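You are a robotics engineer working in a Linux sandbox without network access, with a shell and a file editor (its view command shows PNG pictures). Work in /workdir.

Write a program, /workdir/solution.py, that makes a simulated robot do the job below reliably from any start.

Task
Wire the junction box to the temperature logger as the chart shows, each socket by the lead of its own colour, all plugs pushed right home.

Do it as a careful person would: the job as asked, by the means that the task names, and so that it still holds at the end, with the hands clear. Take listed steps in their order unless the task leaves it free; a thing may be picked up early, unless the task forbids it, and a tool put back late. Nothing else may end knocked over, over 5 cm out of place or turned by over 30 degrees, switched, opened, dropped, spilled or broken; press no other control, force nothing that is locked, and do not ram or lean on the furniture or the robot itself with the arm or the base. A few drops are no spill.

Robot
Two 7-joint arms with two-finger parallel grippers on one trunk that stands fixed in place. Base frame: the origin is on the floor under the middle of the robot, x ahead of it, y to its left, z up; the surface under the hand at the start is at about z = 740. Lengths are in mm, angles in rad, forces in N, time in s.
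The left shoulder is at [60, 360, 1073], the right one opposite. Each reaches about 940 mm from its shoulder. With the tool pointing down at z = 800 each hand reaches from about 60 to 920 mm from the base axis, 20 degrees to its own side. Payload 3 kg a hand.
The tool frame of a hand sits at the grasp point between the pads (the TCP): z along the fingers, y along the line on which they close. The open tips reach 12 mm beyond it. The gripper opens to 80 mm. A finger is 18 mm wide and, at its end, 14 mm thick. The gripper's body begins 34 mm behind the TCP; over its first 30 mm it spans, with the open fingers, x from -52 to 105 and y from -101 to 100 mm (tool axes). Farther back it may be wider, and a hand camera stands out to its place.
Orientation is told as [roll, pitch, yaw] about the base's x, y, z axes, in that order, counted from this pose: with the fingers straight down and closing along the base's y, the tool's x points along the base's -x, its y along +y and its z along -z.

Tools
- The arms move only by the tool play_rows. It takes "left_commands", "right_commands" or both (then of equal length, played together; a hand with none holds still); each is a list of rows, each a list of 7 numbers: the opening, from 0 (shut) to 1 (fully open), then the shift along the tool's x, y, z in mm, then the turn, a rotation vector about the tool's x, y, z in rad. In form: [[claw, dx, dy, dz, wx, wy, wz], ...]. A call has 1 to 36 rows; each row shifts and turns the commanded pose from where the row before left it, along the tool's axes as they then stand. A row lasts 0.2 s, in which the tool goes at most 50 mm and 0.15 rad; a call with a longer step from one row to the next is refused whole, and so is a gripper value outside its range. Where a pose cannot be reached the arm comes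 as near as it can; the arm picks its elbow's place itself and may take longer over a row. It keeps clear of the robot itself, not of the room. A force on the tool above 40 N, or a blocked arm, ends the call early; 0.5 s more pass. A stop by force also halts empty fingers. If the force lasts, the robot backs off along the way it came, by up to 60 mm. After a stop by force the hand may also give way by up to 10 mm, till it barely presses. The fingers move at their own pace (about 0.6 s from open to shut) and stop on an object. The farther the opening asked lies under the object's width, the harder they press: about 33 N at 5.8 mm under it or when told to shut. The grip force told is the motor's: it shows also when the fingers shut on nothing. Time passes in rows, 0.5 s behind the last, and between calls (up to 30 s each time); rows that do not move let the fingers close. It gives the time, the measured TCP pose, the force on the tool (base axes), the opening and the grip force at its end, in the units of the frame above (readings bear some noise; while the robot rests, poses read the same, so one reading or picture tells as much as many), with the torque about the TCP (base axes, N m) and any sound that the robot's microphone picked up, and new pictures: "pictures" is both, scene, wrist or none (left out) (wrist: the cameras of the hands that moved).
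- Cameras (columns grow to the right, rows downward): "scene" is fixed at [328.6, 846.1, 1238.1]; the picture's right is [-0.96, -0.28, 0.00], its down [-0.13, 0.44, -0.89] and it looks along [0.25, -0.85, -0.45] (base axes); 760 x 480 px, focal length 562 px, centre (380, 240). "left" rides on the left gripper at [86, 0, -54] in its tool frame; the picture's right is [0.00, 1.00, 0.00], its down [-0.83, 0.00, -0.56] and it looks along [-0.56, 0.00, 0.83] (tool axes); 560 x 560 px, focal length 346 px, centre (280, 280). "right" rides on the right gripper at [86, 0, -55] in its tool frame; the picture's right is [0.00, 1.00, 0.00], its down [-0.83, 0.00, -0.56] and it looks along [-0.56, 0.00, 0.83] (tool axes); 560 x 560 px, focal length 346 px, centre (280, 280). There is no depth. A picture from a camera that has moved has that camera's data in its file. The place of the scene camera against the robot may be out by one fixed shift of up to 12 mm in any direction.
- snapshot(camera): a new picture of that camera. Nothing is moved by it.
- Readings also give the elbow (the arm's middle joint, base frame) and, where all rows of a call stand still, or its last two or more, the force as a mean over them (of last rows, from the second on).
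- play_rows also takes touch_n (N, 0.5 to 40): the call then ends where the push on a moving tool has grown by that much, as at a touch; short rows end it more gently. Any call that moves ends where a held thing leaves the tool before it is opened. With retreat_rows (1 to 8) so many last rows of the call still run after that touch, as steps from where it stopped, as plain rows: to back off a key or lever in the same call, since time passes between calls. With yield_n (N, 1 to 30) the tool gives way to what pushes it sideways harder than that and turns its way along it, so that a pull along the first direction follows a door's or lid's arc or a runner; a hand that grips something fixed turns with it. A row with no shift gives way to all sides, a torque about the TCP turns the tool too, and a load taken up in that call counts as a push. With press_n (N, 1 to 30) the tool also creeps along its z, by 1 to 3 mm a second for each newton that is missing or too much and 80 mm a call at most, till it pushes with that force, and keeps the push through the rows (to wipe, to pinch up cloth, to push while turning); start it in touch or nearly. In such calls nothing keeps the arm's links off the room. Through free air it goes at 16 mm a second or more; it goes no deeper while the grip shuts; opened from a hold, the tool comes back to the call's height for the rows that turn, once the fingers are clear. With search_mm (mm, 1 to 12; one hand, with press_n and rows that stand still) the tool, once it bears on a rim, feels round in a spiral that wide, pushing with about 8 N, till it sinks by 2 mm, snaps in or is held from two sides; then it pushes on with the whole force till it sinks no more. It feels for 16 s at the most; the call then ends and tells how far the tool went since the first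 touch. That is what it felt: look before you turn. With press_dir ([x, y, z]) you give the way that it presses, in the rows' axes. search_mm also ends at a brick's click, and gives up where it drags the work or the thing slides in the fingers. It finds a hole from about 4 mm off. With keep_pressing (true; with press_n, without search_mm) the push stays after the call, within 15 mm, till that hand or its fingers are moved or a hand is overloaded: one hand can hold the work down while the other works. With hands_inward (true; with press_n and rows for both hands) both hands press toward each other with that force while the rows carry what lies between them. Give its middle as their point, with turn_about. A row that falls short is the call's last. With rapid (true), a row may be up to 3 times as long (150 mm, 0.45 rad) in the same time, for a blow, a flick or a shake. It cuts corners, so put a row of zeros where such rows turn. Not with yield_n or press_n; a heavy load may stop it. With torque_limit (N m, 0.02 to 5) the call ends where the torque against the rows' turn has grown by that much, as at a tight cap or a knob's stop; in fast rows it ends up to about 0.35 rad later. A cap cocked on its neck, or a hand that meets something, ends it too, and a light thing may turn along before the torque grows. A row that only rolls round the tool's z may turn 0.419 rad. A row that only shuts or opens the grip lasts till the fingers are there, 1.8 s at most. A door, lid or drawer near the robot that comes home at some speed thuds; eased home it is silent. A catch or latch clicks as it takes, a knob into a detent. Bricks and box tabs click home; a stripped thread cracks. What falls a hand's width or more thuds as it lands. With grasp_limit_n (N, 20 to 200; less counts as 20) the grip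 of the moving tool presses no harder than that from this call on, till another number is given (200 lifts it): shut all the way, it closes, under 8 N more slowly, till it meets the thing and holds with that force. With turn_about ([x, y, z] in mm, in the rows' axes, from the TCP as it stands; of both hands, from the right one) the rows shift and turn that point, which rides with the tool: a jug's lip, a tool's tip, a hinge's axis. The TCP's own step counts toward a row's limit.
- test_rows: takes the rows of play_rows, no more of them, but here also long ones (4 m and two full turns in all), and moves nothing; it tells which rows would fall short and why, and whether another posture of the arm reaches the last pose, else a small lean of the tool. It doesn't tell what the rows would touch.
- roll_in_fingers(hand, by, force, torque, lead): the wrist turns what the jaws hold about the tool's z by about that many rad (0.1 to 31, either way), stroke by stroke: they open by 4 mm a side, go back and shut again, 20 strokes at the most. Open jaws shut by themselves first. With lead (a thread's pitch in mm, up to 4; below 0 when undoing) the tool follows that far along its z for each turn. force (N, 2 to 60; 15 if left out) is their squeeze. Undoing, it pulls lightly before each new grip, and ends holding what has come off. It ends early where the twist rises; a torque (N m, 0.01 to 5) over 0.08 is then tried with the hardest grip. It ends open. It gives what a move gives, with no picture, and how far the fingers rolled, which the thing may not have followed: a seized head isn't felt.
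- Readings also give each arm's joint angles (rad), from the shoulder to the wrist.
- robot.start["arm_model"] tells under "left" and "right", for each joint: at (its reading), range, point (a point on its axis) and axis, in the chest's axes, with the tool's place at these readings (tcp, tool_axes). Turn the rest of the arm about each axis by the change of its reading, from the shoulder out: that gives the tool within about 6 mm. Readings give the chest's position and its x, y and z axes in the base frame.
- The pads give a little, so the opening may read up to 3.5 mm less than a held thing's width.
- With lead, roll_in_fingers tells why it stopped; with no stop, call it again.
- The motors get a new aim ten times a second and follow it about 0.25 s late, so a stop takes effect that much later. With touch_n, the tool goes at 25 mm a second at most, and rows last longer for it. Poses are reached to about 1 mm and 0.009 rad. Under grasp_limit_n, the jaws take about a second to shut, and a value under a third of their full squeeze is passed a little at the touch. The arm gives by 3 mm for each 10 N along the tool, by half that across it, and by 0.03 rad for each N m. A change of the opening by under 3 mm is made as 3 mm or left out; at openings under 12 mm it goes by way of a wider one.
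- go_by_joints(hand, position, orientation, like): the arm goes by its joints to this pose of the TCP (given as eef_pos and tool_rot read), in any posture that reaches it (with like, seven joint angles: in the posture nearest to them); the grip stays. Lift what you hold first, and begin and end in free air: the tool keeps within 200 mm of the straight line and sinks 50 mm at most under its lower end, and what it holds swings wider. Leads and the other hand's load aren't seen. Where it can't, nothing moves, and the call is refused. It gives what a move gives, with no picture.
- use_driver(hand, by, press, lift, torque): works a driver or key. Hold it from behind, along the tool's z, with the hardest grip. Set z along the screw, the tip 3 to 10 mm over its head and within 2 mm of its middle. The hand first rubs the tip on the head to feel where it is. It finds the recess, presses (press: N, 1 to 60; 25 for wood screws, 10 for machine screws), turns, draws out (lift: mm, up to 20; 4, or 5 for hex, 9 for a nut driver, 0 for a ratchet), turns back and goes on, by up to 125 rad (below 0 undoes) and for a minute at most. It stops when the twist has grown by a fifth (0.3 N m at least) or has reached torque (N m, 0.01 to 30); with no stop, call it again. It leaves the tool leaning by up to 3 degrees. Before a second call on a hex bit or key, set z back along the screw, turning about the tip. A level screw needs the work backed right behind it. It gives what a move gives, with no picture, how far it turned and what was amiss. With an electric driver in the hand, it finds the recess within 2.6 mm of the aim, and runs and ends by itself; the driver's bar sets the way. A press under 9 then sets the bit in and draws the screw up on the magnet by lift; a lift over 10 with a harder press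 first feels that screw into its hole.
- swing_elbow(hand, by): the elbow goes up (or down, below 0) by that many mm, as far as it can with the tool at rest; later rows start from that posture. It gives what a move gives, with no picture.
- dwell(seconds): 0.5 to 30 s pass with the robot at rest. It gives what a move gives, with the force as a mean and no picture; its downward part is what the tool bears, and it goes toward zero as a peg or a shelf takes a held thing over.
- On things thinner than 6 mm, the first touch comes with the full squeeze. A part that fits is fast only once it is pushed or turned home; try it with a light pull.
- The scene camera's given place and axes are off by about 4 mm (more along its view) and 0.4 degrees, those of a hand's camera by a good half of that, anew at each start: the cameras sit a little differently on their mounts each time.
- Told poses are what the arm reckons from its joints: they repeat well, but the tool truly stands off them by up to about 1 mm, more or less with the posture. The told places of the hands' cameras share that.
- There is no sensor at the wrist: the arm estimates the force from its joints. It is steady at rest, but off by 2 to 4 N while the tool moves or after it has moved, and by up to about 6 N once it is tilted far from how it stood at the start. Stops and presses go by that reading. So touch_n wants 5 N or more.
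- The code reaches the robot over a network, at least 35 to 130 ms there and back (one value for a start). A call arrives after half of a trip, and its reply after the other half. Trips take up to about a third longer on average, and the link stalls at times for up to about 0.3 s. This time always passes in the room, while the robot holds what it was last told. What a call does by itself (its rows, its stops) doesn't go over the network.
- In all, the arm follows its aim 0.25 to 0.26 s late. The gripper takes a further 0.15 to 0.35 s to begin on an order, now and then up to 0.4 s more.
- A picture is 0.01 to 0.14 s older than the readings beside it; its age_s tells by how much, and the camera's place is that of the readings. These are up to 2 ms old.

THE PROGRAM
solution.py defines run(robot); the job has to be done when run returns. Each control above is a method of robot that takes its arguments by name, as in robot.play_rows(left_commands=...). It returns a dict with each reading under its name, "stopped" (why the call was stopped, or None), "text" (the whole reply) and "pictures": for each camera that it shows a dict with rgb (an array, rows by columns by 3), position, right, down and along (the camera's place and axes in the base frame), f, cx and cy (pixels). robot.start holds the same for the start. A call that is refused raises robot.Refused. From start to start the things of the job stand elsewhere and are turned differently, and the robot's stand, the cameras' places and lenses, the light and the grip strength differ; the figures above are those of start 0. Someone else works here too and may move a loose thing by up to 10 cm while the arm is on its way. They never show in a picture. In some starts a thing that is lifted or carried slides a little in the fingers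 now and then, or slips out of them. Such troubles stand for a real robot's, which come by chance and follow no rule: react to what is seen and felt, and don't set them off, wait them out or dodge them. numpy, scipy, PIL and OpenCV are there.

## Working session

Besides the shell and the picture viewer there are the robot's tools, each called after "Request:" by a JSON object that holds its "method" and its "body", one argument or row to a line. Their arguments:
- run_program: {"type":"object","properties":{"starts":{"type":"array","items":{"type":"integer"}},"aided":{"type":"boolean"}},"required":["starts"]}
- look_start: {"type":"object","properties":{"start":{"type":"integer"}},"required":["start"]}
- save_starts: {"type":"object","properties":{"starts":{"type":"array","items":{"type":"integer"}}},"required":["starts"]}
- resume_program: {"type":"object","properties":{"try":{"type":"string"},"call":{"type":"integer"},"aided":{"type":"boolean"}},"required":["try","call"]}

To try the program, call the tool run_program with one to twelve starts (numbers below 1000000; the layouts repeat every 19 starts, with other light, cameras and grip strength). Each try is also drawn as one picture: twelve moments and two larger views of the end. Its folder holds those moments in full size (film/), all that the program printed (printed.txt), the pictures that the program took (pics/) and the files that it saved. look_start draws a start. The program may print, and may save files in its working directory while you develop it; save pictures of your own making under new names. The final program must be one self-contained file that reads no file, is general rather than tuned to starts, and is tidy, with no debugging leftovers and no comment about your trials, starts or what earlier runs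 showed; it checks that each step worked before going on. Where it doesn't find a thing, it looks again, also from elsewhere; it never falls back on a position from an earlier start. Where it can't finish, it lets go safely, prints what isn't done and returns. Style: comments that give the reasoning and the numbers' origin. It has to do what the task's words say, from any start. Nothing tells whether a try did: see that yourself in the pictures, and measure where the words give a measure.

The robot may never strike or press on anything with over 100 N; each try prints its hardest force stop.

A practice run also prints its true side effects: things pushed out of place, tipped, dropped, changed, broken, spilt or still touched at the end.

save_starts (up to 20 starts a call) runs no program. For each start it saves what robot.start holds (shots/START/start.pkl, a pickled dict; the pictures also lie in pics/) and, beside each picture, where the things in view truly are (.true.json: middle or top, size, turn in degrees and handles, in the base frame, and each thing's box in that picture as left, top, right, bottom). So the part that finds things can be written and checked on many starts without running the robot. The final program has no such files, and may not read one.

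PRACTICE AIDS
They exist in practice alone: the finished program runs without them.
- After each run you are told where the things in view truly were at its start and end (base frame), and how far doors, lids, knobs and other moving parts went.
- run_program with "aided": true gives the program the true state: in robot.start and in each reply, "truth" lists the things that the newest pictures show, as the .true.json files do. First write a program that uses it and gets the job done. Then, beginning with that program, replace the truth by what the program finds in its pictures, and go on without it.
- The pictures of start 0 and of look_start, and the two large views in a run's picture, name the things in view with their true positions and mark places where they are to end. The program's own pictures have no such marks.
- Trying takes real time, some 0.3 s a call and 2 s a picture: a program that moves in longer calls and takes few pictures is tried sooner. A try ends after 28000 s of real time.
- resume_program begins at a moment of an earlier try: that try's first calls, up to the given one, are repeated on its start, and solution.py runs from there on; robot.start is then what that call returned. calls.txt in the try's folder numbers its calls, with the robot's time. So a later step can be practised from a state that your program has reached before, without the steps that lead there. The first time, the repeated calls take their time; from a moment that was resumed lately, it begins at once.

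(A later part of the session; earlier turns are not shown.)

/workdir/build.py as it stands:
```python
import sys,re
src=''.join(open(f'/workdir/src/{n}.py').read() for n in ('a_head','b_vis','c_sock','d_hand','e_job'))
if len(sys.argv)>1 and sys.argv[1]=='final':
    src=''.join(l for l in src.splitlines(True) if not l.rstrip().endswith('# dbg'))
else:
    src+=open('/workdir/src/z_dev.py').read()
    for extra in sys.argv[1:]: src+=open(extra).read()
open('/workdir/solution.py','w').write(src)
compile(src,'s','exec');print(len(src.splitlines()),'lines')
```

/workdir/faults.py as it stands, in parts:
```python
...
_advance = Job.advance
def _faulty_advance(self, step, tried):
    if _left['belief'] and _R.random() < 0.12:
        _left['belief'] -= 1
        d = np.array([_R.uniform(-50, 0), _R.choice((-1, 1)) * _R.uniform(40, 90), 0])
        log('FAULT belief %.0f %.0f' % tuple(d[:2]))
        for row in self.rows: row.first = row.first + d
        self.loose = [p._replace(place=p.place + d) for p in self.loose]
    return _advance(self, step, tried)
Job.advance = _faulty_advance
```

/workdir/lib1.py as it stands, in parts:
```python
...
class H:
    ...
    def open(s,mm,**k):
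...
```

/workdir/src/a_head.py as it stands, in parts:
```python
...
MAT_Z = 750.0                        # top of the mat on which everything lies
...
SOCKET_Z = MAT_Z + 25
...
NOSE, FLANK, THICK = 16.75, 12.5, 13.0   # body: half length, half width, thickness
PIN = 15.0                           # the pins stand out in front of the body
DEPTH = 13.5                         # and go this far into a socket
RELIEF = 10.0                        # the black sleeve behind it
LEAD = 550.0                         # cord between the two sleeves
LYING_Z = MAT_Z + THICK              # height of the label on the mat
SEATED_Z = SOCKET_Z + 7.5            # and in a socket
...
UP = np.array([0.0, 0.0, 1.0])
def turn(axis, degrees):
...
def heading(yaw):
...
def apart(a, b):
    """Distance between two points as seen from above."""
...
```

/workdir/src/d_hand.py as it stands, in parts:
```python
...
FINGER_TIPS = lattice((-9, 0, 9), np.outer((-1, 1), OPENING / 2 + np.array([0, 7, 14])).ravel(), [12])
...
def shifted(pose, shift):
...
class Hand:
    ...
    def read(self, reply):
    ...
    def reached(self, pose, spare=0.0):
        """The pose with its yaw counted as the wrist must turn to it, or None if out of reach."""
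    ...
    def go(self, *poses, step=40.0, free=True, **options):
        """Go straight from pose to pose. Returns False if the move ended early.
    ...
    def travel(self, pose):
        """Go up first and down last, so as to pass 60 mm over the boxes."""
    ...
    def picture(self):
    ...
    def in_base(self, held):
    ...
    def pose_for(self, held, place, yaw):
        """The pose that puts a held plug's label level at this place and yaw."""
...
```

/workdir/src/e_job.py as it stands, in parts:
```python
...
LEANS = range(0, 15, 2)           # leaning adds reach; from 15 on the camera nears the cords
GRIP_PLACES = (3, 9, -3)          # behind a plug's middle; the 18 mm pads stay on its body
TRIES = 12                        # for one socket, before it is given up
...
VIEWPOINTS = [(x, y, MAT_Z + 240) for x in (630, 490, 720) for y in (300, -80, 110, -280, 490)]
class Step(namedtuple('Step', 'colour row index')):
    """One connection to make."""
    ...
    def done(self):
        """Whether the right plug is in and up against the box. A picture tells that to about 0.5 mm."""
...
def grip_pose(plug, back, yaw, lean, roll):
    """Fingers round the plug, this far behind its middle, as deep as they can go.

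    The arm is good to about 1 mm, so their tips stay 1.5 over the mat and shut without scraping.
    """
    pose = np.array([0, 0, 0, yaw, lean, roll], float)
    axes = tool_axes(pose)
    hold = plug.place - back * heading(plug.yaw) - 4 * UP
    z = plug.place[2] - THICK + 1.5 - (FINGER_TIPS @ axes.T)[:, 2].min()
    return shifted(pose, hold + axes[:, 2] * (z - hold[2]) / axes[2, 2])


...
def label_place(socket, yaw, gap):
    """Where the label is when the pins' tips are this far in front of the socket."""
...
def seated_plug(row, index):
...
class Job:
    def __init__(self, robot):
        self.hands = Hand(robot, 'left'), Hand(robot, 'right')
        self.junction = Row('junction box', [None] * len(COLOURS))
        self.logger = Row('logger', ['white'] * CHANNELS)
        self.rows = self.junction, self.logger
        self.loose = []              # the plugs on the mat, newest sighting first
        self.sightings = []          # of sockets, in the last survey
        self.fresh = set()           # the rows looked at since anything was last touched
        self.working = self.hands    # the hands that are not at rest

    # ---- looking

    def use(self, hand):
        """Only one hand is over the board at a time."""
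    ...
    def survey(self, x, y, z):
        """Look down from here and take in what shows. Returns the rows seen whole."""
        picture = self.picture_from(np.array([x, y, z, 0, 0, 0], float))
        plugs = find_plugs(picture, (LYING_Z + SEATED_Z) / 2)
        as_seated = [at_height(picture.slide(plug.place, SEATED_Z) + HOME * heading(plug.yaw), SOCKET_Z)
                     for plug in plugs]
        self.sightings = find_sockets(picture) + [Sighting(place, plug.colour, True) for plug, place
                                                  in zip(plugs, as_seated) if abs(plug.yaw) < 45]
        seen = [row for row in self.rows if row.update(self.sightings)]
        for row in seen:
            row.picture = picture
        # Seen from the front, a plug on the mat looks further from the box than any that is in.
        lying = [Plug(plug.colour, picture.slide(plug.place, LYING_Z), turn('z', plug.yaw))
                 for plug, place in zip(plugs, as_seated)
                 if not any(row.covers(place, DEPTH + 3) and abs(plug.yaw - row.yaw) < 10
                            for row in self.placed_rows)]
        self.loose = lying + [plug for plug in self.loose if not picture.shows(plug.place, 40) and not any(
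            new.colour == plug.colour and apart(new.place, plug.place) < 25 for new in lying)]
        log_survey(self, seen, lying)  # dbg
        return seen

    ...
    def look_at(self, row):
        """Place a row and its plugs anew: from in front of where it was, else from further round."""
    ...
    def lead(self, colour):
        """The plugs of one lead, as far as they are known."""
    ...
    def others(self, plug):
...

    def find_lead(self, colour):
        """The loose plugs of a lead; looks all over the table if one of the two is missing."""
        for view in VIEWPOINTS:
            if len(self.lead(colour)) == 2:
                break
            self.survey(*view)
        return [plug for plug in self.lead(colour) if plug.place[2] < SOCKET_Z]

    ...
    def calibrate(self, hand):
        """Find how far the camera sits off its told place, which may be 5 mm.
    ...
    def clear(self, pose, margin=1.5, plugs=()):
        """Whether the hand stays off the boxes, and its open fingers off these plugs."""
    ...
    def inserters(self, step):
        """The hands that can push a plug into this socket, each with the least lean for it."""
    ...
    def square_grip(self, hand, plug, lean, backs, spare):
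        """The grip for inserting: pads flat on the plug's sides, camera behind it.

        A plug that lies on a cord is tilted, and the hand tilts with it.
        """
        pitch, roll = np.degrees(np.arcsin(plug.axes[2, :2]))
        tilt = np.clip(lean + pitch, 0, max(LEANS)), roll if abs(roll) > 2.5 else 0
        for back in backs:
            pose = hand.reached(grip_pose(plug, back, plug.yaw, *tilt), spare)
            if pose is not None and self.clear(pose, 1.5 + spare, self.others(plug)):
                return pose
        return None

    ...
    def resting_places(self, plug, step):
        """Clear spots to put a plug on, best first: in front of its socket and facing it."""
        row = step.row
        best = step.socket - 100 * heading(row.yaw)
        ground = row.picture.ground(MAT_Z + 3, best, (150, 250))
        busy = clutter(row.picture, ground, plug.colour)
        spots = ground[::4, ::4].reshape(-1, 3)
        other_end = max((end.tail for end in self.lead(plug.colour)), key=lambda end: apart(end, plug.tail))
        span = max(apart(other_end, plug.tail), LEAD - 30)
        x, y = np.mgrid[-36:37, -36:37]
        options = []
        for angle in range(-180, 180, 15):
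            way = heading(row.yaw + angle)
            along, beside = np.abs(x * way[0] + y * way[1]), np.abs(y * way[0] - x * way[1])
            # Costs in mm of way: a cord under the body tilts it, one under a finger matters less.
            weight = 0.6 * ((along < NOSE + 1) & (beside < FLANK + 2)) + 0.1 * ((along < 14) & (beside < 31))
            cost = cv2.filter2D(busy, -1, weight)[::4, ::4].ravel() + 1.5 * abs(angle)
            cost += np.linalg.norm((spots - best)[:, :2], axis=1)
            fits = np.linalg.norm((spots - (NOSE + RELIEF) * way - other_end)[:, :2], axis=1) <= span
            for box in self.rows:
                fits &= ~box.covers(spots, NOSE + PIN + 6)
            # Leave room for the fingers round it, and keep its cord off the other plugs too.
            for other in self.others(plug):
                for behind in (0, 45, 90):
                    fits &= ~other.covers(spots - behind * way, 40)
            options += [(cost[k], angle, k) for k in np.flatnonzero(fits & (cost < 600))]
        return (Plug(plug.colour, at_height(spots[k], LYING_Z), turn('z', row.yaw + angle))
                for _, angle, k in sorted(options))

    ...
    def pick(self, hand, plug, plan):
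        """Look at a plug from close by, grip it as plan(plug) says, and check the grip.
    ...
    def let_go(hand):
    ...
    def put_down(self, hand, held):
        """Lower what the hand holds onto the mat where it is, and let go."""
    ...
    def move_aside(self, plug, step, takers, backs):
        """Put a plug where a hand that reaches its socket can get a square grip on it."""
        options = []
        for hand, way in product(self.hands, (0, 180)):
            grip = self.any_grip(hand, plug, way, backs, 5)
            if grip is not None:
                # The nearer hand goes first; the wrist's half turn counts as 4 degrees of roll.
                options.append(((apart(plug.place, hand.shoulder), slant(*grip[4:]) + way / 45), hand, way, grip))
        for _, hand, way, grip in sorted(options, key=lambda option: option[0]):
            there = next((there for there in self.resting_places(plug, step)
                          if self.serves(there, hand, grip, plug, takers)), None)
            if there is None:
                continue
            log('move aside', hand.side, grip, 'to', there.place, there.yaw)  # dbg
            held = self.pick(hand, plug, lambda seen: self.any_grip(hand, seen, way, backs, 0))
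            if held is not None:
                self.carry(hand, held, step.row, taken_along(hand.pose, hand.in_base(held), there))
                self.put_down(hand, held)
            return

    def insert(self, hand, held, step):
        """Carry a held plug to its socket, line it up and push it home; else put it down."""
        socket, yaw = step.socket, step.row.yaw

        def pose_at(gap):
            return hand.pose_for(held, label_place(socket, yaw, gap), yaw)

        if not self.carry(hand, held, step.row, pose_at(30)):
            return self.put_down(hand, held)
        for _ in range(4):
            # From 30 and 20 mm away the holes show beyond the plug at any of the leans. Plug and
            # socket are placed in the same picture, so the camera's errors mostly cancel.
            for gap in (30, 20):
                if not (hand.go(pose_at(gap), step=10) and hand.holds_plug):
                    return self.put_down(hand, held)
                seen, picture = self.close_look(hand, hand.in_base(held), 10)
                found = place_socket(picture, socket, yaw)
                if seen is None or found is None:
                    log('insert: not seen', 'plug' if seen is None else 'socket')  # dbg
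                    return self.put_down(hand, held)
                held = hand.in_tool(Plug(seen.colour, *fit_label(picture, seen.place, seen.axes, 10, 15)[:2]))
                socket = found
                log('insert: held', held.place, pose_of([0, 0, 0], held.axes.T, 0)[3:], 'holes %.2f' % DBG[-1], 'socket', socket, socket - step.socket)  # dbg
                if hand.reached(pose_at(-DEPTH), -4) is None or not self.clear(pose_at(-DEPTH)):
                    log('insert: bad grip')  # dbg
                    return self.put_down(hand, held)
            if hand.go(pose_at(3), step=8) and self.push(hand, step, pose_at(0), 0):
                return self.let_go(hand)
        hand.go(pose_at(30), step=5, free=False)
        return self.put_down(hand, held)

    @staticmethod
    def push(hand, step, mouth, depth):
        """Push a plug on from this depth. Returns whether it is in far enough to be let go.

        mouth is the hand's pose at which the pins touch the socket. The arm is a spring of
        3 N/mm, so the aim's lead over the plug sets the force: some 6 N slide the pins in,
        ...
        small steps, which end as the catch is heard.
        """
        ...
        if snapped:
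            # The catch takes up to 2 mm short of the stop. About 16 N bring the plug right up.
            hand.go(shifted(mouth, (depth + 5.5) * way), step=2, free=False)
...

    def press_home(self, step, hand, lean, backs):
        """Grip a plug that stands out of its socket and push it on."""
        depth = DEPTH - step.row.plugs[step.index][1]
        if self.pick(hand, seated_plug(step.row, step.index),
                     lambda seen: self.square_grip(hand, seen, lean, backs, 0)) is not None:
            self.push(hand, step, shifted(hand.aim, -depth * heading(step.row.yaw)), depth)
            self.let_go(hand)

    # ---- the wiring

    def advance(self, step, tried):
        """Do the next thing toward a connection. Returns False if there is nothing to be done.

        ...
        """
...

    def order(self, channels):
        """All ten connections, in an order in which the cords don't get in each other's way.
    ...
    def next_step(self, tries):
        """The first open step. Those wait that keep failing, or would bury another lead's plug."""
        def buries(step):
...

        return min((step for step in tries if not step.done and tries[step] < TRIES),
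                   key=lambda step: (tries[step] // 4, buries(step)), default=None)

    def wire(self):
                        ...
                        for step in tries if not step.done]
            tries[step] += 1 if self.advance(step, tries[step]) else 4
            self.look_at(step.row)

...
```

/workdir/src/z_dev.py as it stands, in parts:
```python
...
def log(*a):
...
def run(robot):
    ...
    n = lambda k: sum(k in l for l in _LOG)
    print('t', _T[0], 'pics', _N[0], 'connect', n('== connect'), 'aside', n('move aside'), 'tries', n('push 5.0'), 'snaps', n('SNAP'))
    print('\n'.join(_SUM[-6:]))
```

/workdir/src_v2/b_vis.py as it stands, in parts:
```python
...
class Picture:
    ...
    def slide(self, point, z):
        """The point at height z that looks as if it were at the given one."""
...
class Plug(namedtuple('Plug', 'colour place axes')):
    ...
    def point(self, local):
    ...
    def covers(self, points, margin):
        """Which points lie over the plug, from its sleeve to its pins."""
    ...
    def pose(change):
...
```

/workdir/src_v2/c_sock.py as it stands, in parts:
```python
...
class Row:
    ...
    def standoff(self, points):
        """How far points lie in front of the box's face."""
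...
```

View /workdir/show.png

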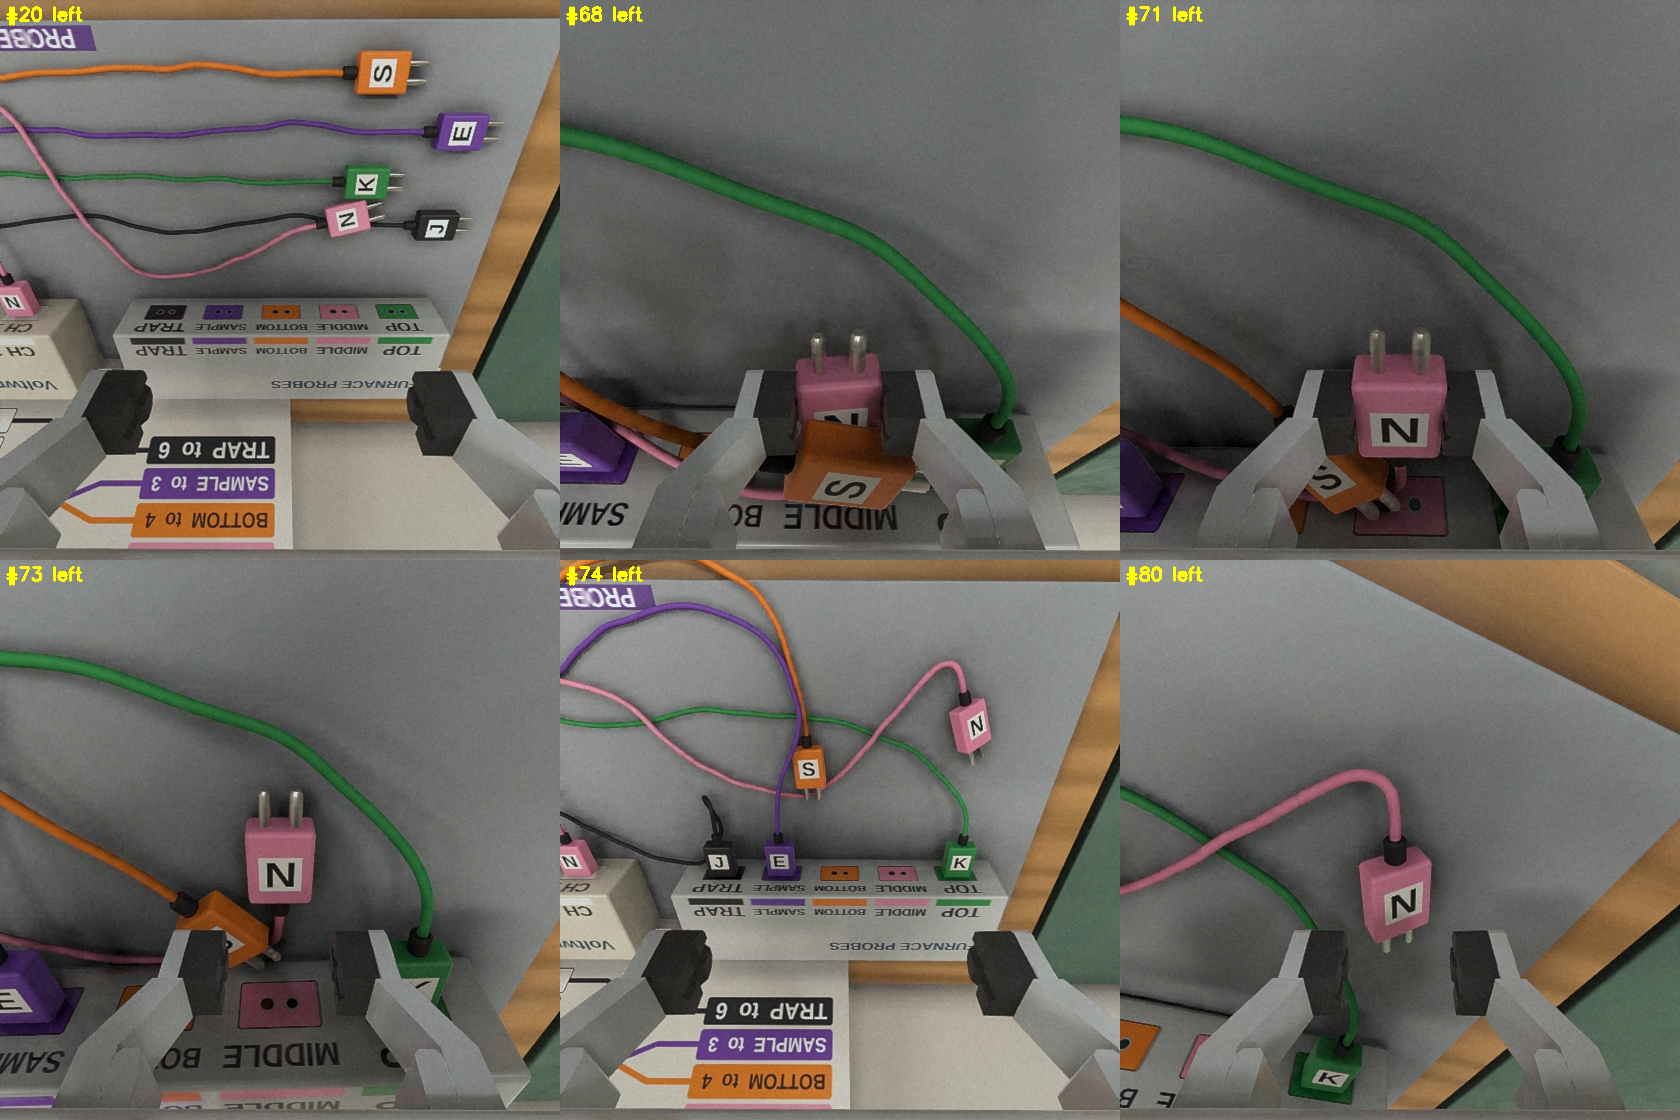

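View /workdir/show2.png

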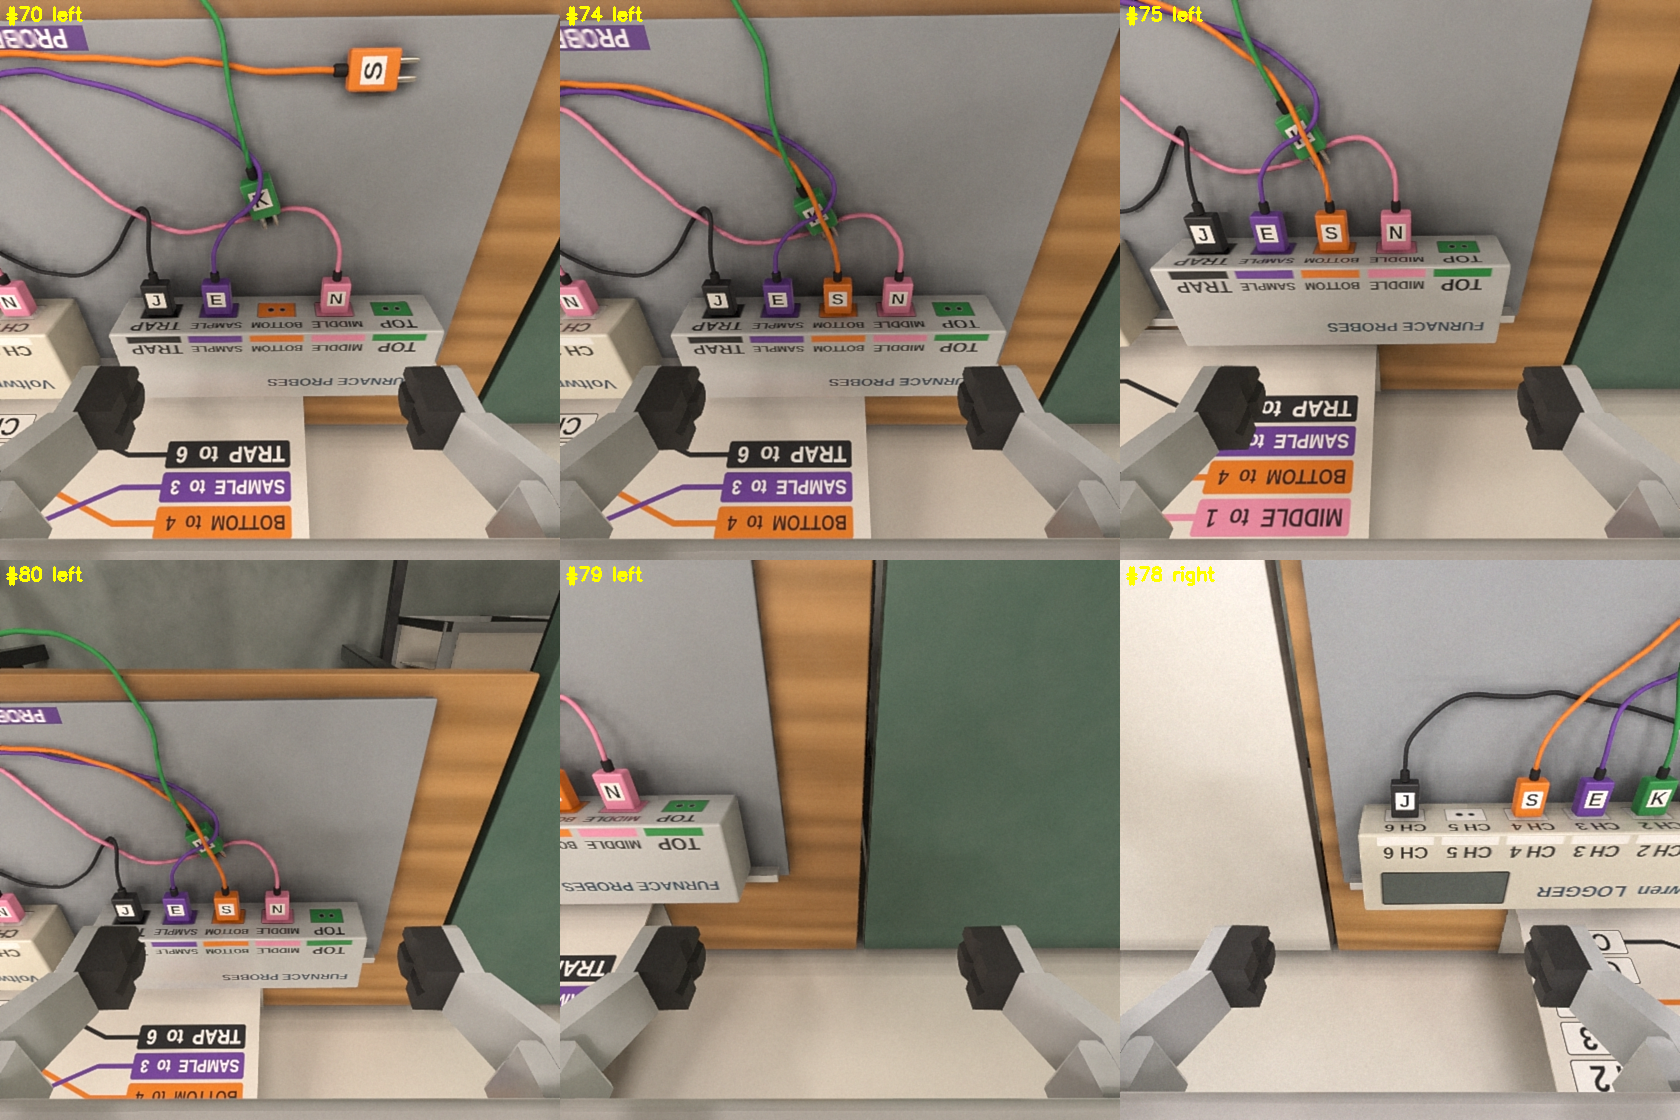

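```bash
cd /workdir && grep -h "home +" runs/016*/log.txt | sed 's/\[/ /' | awk '{print $3, $4}' | sort -k2 -n | awk '{printf "%s/%s ", $1,$2}'; echo; python3 - <<'EOF'
def sub(path, old, new):
    s=open(path).read(); assert s.count(old)==1,(path,old,s.count(old)); open(path,'w').write(s.replace(old,new))
J='src/e_job.py'
sub(J, '''    z = plug.place[2] - THICK + 1.5 - (FINGER_TIPS @ axes.T)[:, 2].min()
''', '''    floor = max(plug.place[2] - THICK - FLANK * abs(plug.axes[2, 1]), MAT_Z)      # its lower edge
    z = floor + 1.5 - (FINGER_TIPS @ axes.T)[:, 2].min()
''')
sub(J, "tilt = np.clip(lean + pitch, 0, max(LEANS)), roll if abs(roll) > 2.5 else 0",
       "tilt = np.clip(lean + pitch, 0, max(LEANS)), np.clip(roll, -12, 12) if abs(roll) > 2.5 else 0")
sub(J, '''        self.working = self.hands    # the hands that are not at rest
''', '''        self.working = self.hands    # the hands that are not at rest
        self.tried = []              # each plug as it lay when a hand went for it
''')
sub(J, '''        # Seen from the front, a plug on the mat looks further from the box than any that is in.
        lying = [Plug(plug.colour, picture.slide(plug.place, LYING_Z), turn('z', plug.yaw))
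                 for plug, place in zip(plugs, as_seated)
                 if not any(row.covers(place, DEPTH + 3) and abs(plug.yaw - row.yaw) < 10
                            for row in self.placed_rows)]
''', '''        # Seen from the front, a plug on the mat looks further from the box than any that is in.
        # What shows behind the boxes is print on the chart.
        lying = [Plug(plug.colour, picture.slide(plug.place, LYING_Z), turn('z', plug.yaw))
                 for plug, place in zip(plugs, as_seated)
                 if not any((row.covers(place, DEPTH + 3) and abs(plug.yaw - row.yaw) < 10)
                            or row.standoff(place) < -90 for row in self.placed_rows)]
''')
sub(J, '''    def find_lead(self, colour):
''', '''    def within_lead(self, plug, tails):
        """To which of these points a plug's tail can go without the cord pulling on its other end."""
        other_end = max((end.tail for end in self.lead(plug.colour)), key=lambda end: apart(end, plug.tail))
        span = max(apart(other_end, plug.tail), LEAD - 30)
        return np.linalg.norm((tails - other_end)[..., :2], axis=-1) <= span

    def find_lead(self, colour):
''')
sub(J, '''        other_end = max((end.tail for end in self.lead(plug.colour)), key=lambda end: apart(end, plug.tail))
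        span = max(apart(other_end, plug.tail), LEAD - 30)
        x, y = np.mgrid''', '''        x, y = np.mgrid''')
sub(J, "fits = np.linalg.norm((spots - (NOSE + RELIEF) * way - other_end)[:, :2], axis=1) <= span", "fits = self.within_lead(plug, spots - (NOSE + RELIEF) * way)")
sub(J, '''        """Put a plug where a hand that reaches its socket can get a square grip on it."""
''', '''        """Put a plug where a hand that reaches its socket can grip it square. False if there's no way."""
''')
sub(J, '''                self.put_down(hand, held)
            return

''', '''                self.put_down(hand, held)
            return True
        return False

    def slide_clear(self, plug, step):
        """Slide a plug that can't be gripped where it lies toward open mat. False if there's no way.

        The shut fingers press lightly on its label, and hold it better than the mat does.
        """
        def room(shift):
            path = plug.place + np.outer((0.5, 1), shift)
            gaps = [apart(point, other.place) for point in path for other in self.others(plug)]
            return min([*gaps, *step.row.standoff(path)]) + 0.2 * step.row.standoff(path[-1])

        shifts = sorted((50 * heading(angle) for angle in range(0, 360, 30)), key=room, reverse=True)
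        hands = sorted(self.hands, key=lambda hand: apart(plug.place, hand.shoulder))
        for shift, hand, lean in product(shifts, hands, LEANS):
            top = np.r_[plug.place + 12 * UP, step.row.yaw, lean, 0]
            if self.within_lead(plug, plug.tail + shift) and all(
                    hand.reached(pose) is not None and self.clear(pose) for pose in (top, shifted(top, shift))):
                break
        else:
            return False
        log('slide clear', hand.side, top, shift)  # dbg
        self.use(hand)
        self.fresh.clear()
        hand.opening = 0
        if hand.travel(shifted(top, 25 * UP)):
            hand.go(shifted(top, -2 * UP), step=2, free=False, touch_n=6)
            if hand.pose[2] < top[2] + 10:       # any higher, and it stands on a plug that is in
                hand.go(shifted(hand.pose, shift - 1.5 * UP), step=5, free=False)
            hand.go(shifted(hand.aim, 40 * UP), step=15)
        return True

''')
sub(J, '''    def press_home(self, step, hand, lean, backs):
        """Grip a plug that stands out of its socket and push it on."""
        depth = DEPTH - step.row.plugs[step.index][1]
        if self.pick(hand, seated_plug(step.row, step.index),
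                     lambda seen: self.square_grip(hand, seen, lean, backs, 0)) is not None:
            self.push(hand, step, shifted(hand.aim, -depth * heading(step.row.yaw)), depth)
            self.let_go(hand)
''', '''    def press_home(self, hand, held, step):
        """Push on a held plug that stands out of its socket, setting it straight about the socket."""
        yaw, depth = step.row.yaw, DEPTH - step.row.plugs[step.index][1]
        socket = hand.in_base(held).point([NOSE + PIN - depth, 0, SOCKET_Z - SEATED_Z])
        self.push(hand, step, hand.pose_for(held, label_place(socket, yaw, 0), yaw), depth)
        self.let_go(hand)
''')
s=open(J).read()
a=s.index('    def advance(self, step, tried):'); b=s.index('    def order(self, channels):')
s=s[:a]+'''    def advance(self, step):
        """Do the next thing toward a connection. Returns False if there is nothing to be done.

        What fails while the plug lies in one place is varied: first the grip moves along the
        plug, then the plug is put elsewhere, then it is slid elsewhere.
        """
        log('== connect', step.colour, step.row.name, step.index)  # dbg
        takers = self.inserters(step)
        partly_in = step.index in step.row.plugs
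        found = [seated_plug(step.row, step.index)] if partly_in else self.find_lead(step.colour)
        if not (takers and found and found[0].colour == step.colour):
            return False
        # The junction box stands on the left and gets the lead's left end.
        plug = (max if step.row is self.junction else min)(found, key=lambda plug: plug.place[1])
        failures = sum(old.colour == plug.colour and apart(old.place, plug.place) < 15 for old in self.tried)
        self.tried.append(plug)
        backs = np.roll(GRIP_PLACES, -failures)
        direct = [(hand, lean) for hand, lean in takers
                  if partly_in or (failures < 2 and self.square_grip(hand, plug, lean, backs, 2) is not None)]
        if not direct:
            return (failures < 4 and self.move_aside(plug, step, takers, backs)) or self.slide_clear(plug, step)
        hand, lean = direct[0]
        log('direct', hand.side, lean, 'failures', failures)  # dbg
        held = self.pick(hand, plug, lambda seen: self.square_grip(hand, seen, lean, backs, 0))
        if held is not None:
            (self.press_home if partly_in else self.insert)(hand, held, step)
        return True

'''+s[b:]
open(J,'w').write(s)
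sub(J, '''"""The first open step. Those wait that keep failing, or would bury another lead's plug."""''', '''"""The first open step. Those wait that would bury another lead's plug."""''')
sub(J, '''        return min((step for step in tries if not step.done and tries[step] < TRIES),
                   key=lambda step: (tries[step] // 4, buries(step)), default=None)
''', '''        return min((step for step in tries if not step.done and tries[step] < TRIES), key=buries, default=None)
''')
sub(J, '''            tries[step] += 1 if self.advance(step, tries[step]) else 4
''', '''            if self.advance(step):
                tries[step] += 1
            else:           # to the end of the queue: the other work may free its plug
                tries[step] = tries.pop(step) + TRIES // 2
''')
sub('faults.py','def _faulty_advance(self, step, tried):','def _faulty_advance(self, step):')
sub('faults.py','return _advance(self, step, tried)','return _advance(self, step)')
EOF
cat > slidetest.py <<'EOF'


def _wire(self):
    for view in VIEWPOINTS:
        self.survey(*view)
        if len(self.placed_rows) == len(self.rows): break
    for hand in self.hands[::-1]: self.calibrate(hand)
    for row in self.rows: self.look_at(row)
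    for colour, row, f in (('pink', self.junction, max), ('green', self.junction, max), ('black', self.logger, min), ('pink', self.logger, min)):
        self.look_at(row)
        p = f(self.find_lead(colour), key=lambda p: p.place[1])
        print(colour, p.place, p.yaw, self.slide_clear(p, Step(colour, row, 1)))
        self.look_at(row)
        p = f(self.find_lead(colour), key=lambda p: p.place[1]); print('  ->', p.place, p.yaw, [l[:80] for l in _LOG if 'slide' in l][-1:])
    return []
Job.wire = _wire
EOF
python3 build.py slidetest.py
```

```text
+0.0/-24.2 +-0.0/-23.6 +0.4/-22.7 +0.0/-22.5 +0.1/-21.2 +0.0/-21.1 +0.4/-20.7 +0.0/-20.6 +0.2/-20.2 +0.1/-20.1 +0.1/-20.1 +0.0/-19.8 +0.0/-19.7 +0.1/-19.5 +0.1/-19.5 +0.1/-19.4 +0.2/-19.4 +0.5/-19.4 +0.3/-19.3 +-0.0/-18.7 +0.0/-18.6 +0.1/-18.6 +0.1/-18.5 +0.2/-18.4 +0.3/-18.4 +0.3/-18.2 +0.5/-18.2 +0.2/-18.1 +0.0/-17.9 +0.5/-17.9 +0.1/-17.8 +0.1/-17.8 +0.3/-17.5 +0.1/-16.8 +0.2/-16.8 +0.1/-16.5 +0.0/-16.3 +0.1/-16.3 +0.1/-16.2 +1.2/-16.1 +0.5/-15.9 +0.8/-15.8 +0.3/-15.6 +0.1/-15.5 +0.4/-15.5 +0.1/-15.4 +0.8/-15.4 +0.2/-15.3 +0.0/-15.1 +0.5/-15.1 +0.1/-14.7 +0.6/-13.7 +0.5/-13.5 +0.9/-13.4 +0.2/-13.3 
1317 lines
```

Request:
{"method": "run_program", "body": {
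  "starts": [9],
  "aided": true
}}

```text
start 9: the program ran to its end; ended at 113 s after 47 calls; force stops 0; side effects: none; picture: runs/017_start9/film.png
truly, at the start (base frame, mm): green probe lead middle [588.0, 43.0, 753.0]; green probe plug middle [588.0, 346.0, 756.0], turned 0.0 degrees; green probe plug middle [588.0, -260.0, 756.0], turned -180.0 degrees; pink probe lead middle [663.0, 43.0, 753.0]; pink probe plug middle [664.0, 346.0, 756.0], turned 0.0 degrees; pink probe plug middle [664.0, -260.0, 756.0], turned -180.0 degrees; orange probe lead middle [511.0, 43.0, 753.0]; orange probe plug middle [512.0, 346.0, 756.0], turned 0.0 degrees; orange probe plug middle [512.0, -260.0, 756.0], turned -180.0 degrees; purple probe lead middle [550.0, 107.0, 753.0]; purple probe plug middle [550.0, 410.0, 756.0], turned 0.0 degrees; purple probe plug middle [550.0, -196.0, 756.0], turned -180.0 degrees; black probe lead middle [626.0, 107.0, 753.0]; black probe plug middle [626.0, 410.0, 756.0], turned 0.0 degrees; black probe plug middle [626.0, -196.0, 756.0], turned -180.0 degrees; junction box middle [752.0, 275.0, 779.0], turned -90.0 degrees
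truly, at the end (base frame, mm): green probe lead middle [583.0, 34.0, 753.0]; green probe plug middle [572.0, 330.0, 756.0], turned 3.0 degrees; green probe plug middle [588.0, -260.0, 756.0], turned -180.0 degrees; pink probe lead middle [663.0, 38.0, 753.0]; pink probe plug middle [649.0, 334.0, 756.0], turned 0.0 degrees; pink probe plug middle [649.0, -257.0, 756.0], turned 177.0 degrees; orange probe lead middle [511.0, 43.0, 753.0]; orange probe plug middle [512.0, 346.0, 756.0], turned 0.0 degrees; orange probe plug middle [512.0, -260.0, 756.0], turned -180.0 degrees; purple probe lead middle [550.0, 107.0, 753.0]; purple probe plug middle [550.0, 410.0, 756.0], turned 0.0 degrees; purple probe plug middle [550.0, -196.0, 756.0], turned -180.0 degrees; black probe lead middle [626.0, 110.0, 753.0]; black probe plug middle [626.0, 410.0, 756.0], turned 0.0 degrees; black probe plug middle [627.0, -190.0, 756.0], turned -180.0 degrees; junction box middle [752.0, 275.0, 779.0], turned -90.0 degrees
pink [665.01 344.11 763.  ] 90.03610696653655 True
  -> [649.85 332.46 763.  ] 90.27512518804616 ['  40.3 slide clear left [665.01 344.11 775.     0.19   0.     0.  ] [-25.  -43.3']
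green [589.08 344.25 763.  ] 90.28015303942145 True
  -> [572.91 327.57 763.  ] 93.85333597689643 ['  55.9 slide clear left [589.08 344.25 775.     0.2    0.     0.  ] [-25.  -43.3']
black [ 627.55 -191.35  763.  ] -89.76551951297242 True
  -> [ 626.13 -187.46  763.  ] -90.01585156158089 ['  74.6 slide clear right [ 627.55 -191.35  775.      0.21    0.      0.  ] [ 0. ']
pink [ 663.24 -257.    763.  ] -90.65265272645668 True
  -> [ 647.79 -254.45  763.  ] -93.48139366460077 ['  93.7 slide clear right [ 663.24 -257.    775.     -0.11    0.      0.  ] [-43.']
All ten plugs are home.
t 113.2 pics 13 connect 0 aside 0 tries 0 snaps 0
```

```bash
cd /workdir && python3 - <<'EOF'
def sub(path, old, new):
    s=open(path).read(); assert s.count(old)==1,(path,old,s.count(old)); open(path,'w').write(s.replace(old,new))
J='src/e_job.py'
sub(J,'''    def slide_clear(self, plug, step):
        """Slide a plug that can't be gripped where it lies toward open mat. False if there's no way.

        The shut fingers press lightly on its label, and hold it better than the mat does.
        """
''','''    def slide_clear(self, plug, step, skip):
        """Slide a plug that can't be gripped where it lies toward open mat. False if there's no way.

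        The shut fingers stroke lightly over its top. It follows a stroke of 50 by about 20,
        which makes room for a finger. The best directions are skipped if they have been tried.
        """
''')
sub(J,'''        for shift, hand, lean in product(shifts, hands, LEANS):
''','''        for shift, hand, lean in product(shifts[skip:], hands, LEANS):
''')
sub(J,'''            return (failures < 4 and self.move_aside(plug, step, takers, backs)) or self.slide_clear(plug, step)
''','''            return ((failures < 4 and self.move_aside(plug, step, takers, backs))
                    or self.slide_clear(plug, step, failures % 4))
''')
sub(J,"About 16 N bring the plug right up.","A lead of 5.5 (16 N) closes that.")
sub('src/z_dev.py',"'aside', n('move aside'),","'aside', n('move aside'), 'slide', n('slide clear'),")
EOF
python3 build.py faults.py
```

```text
1349 lines
```

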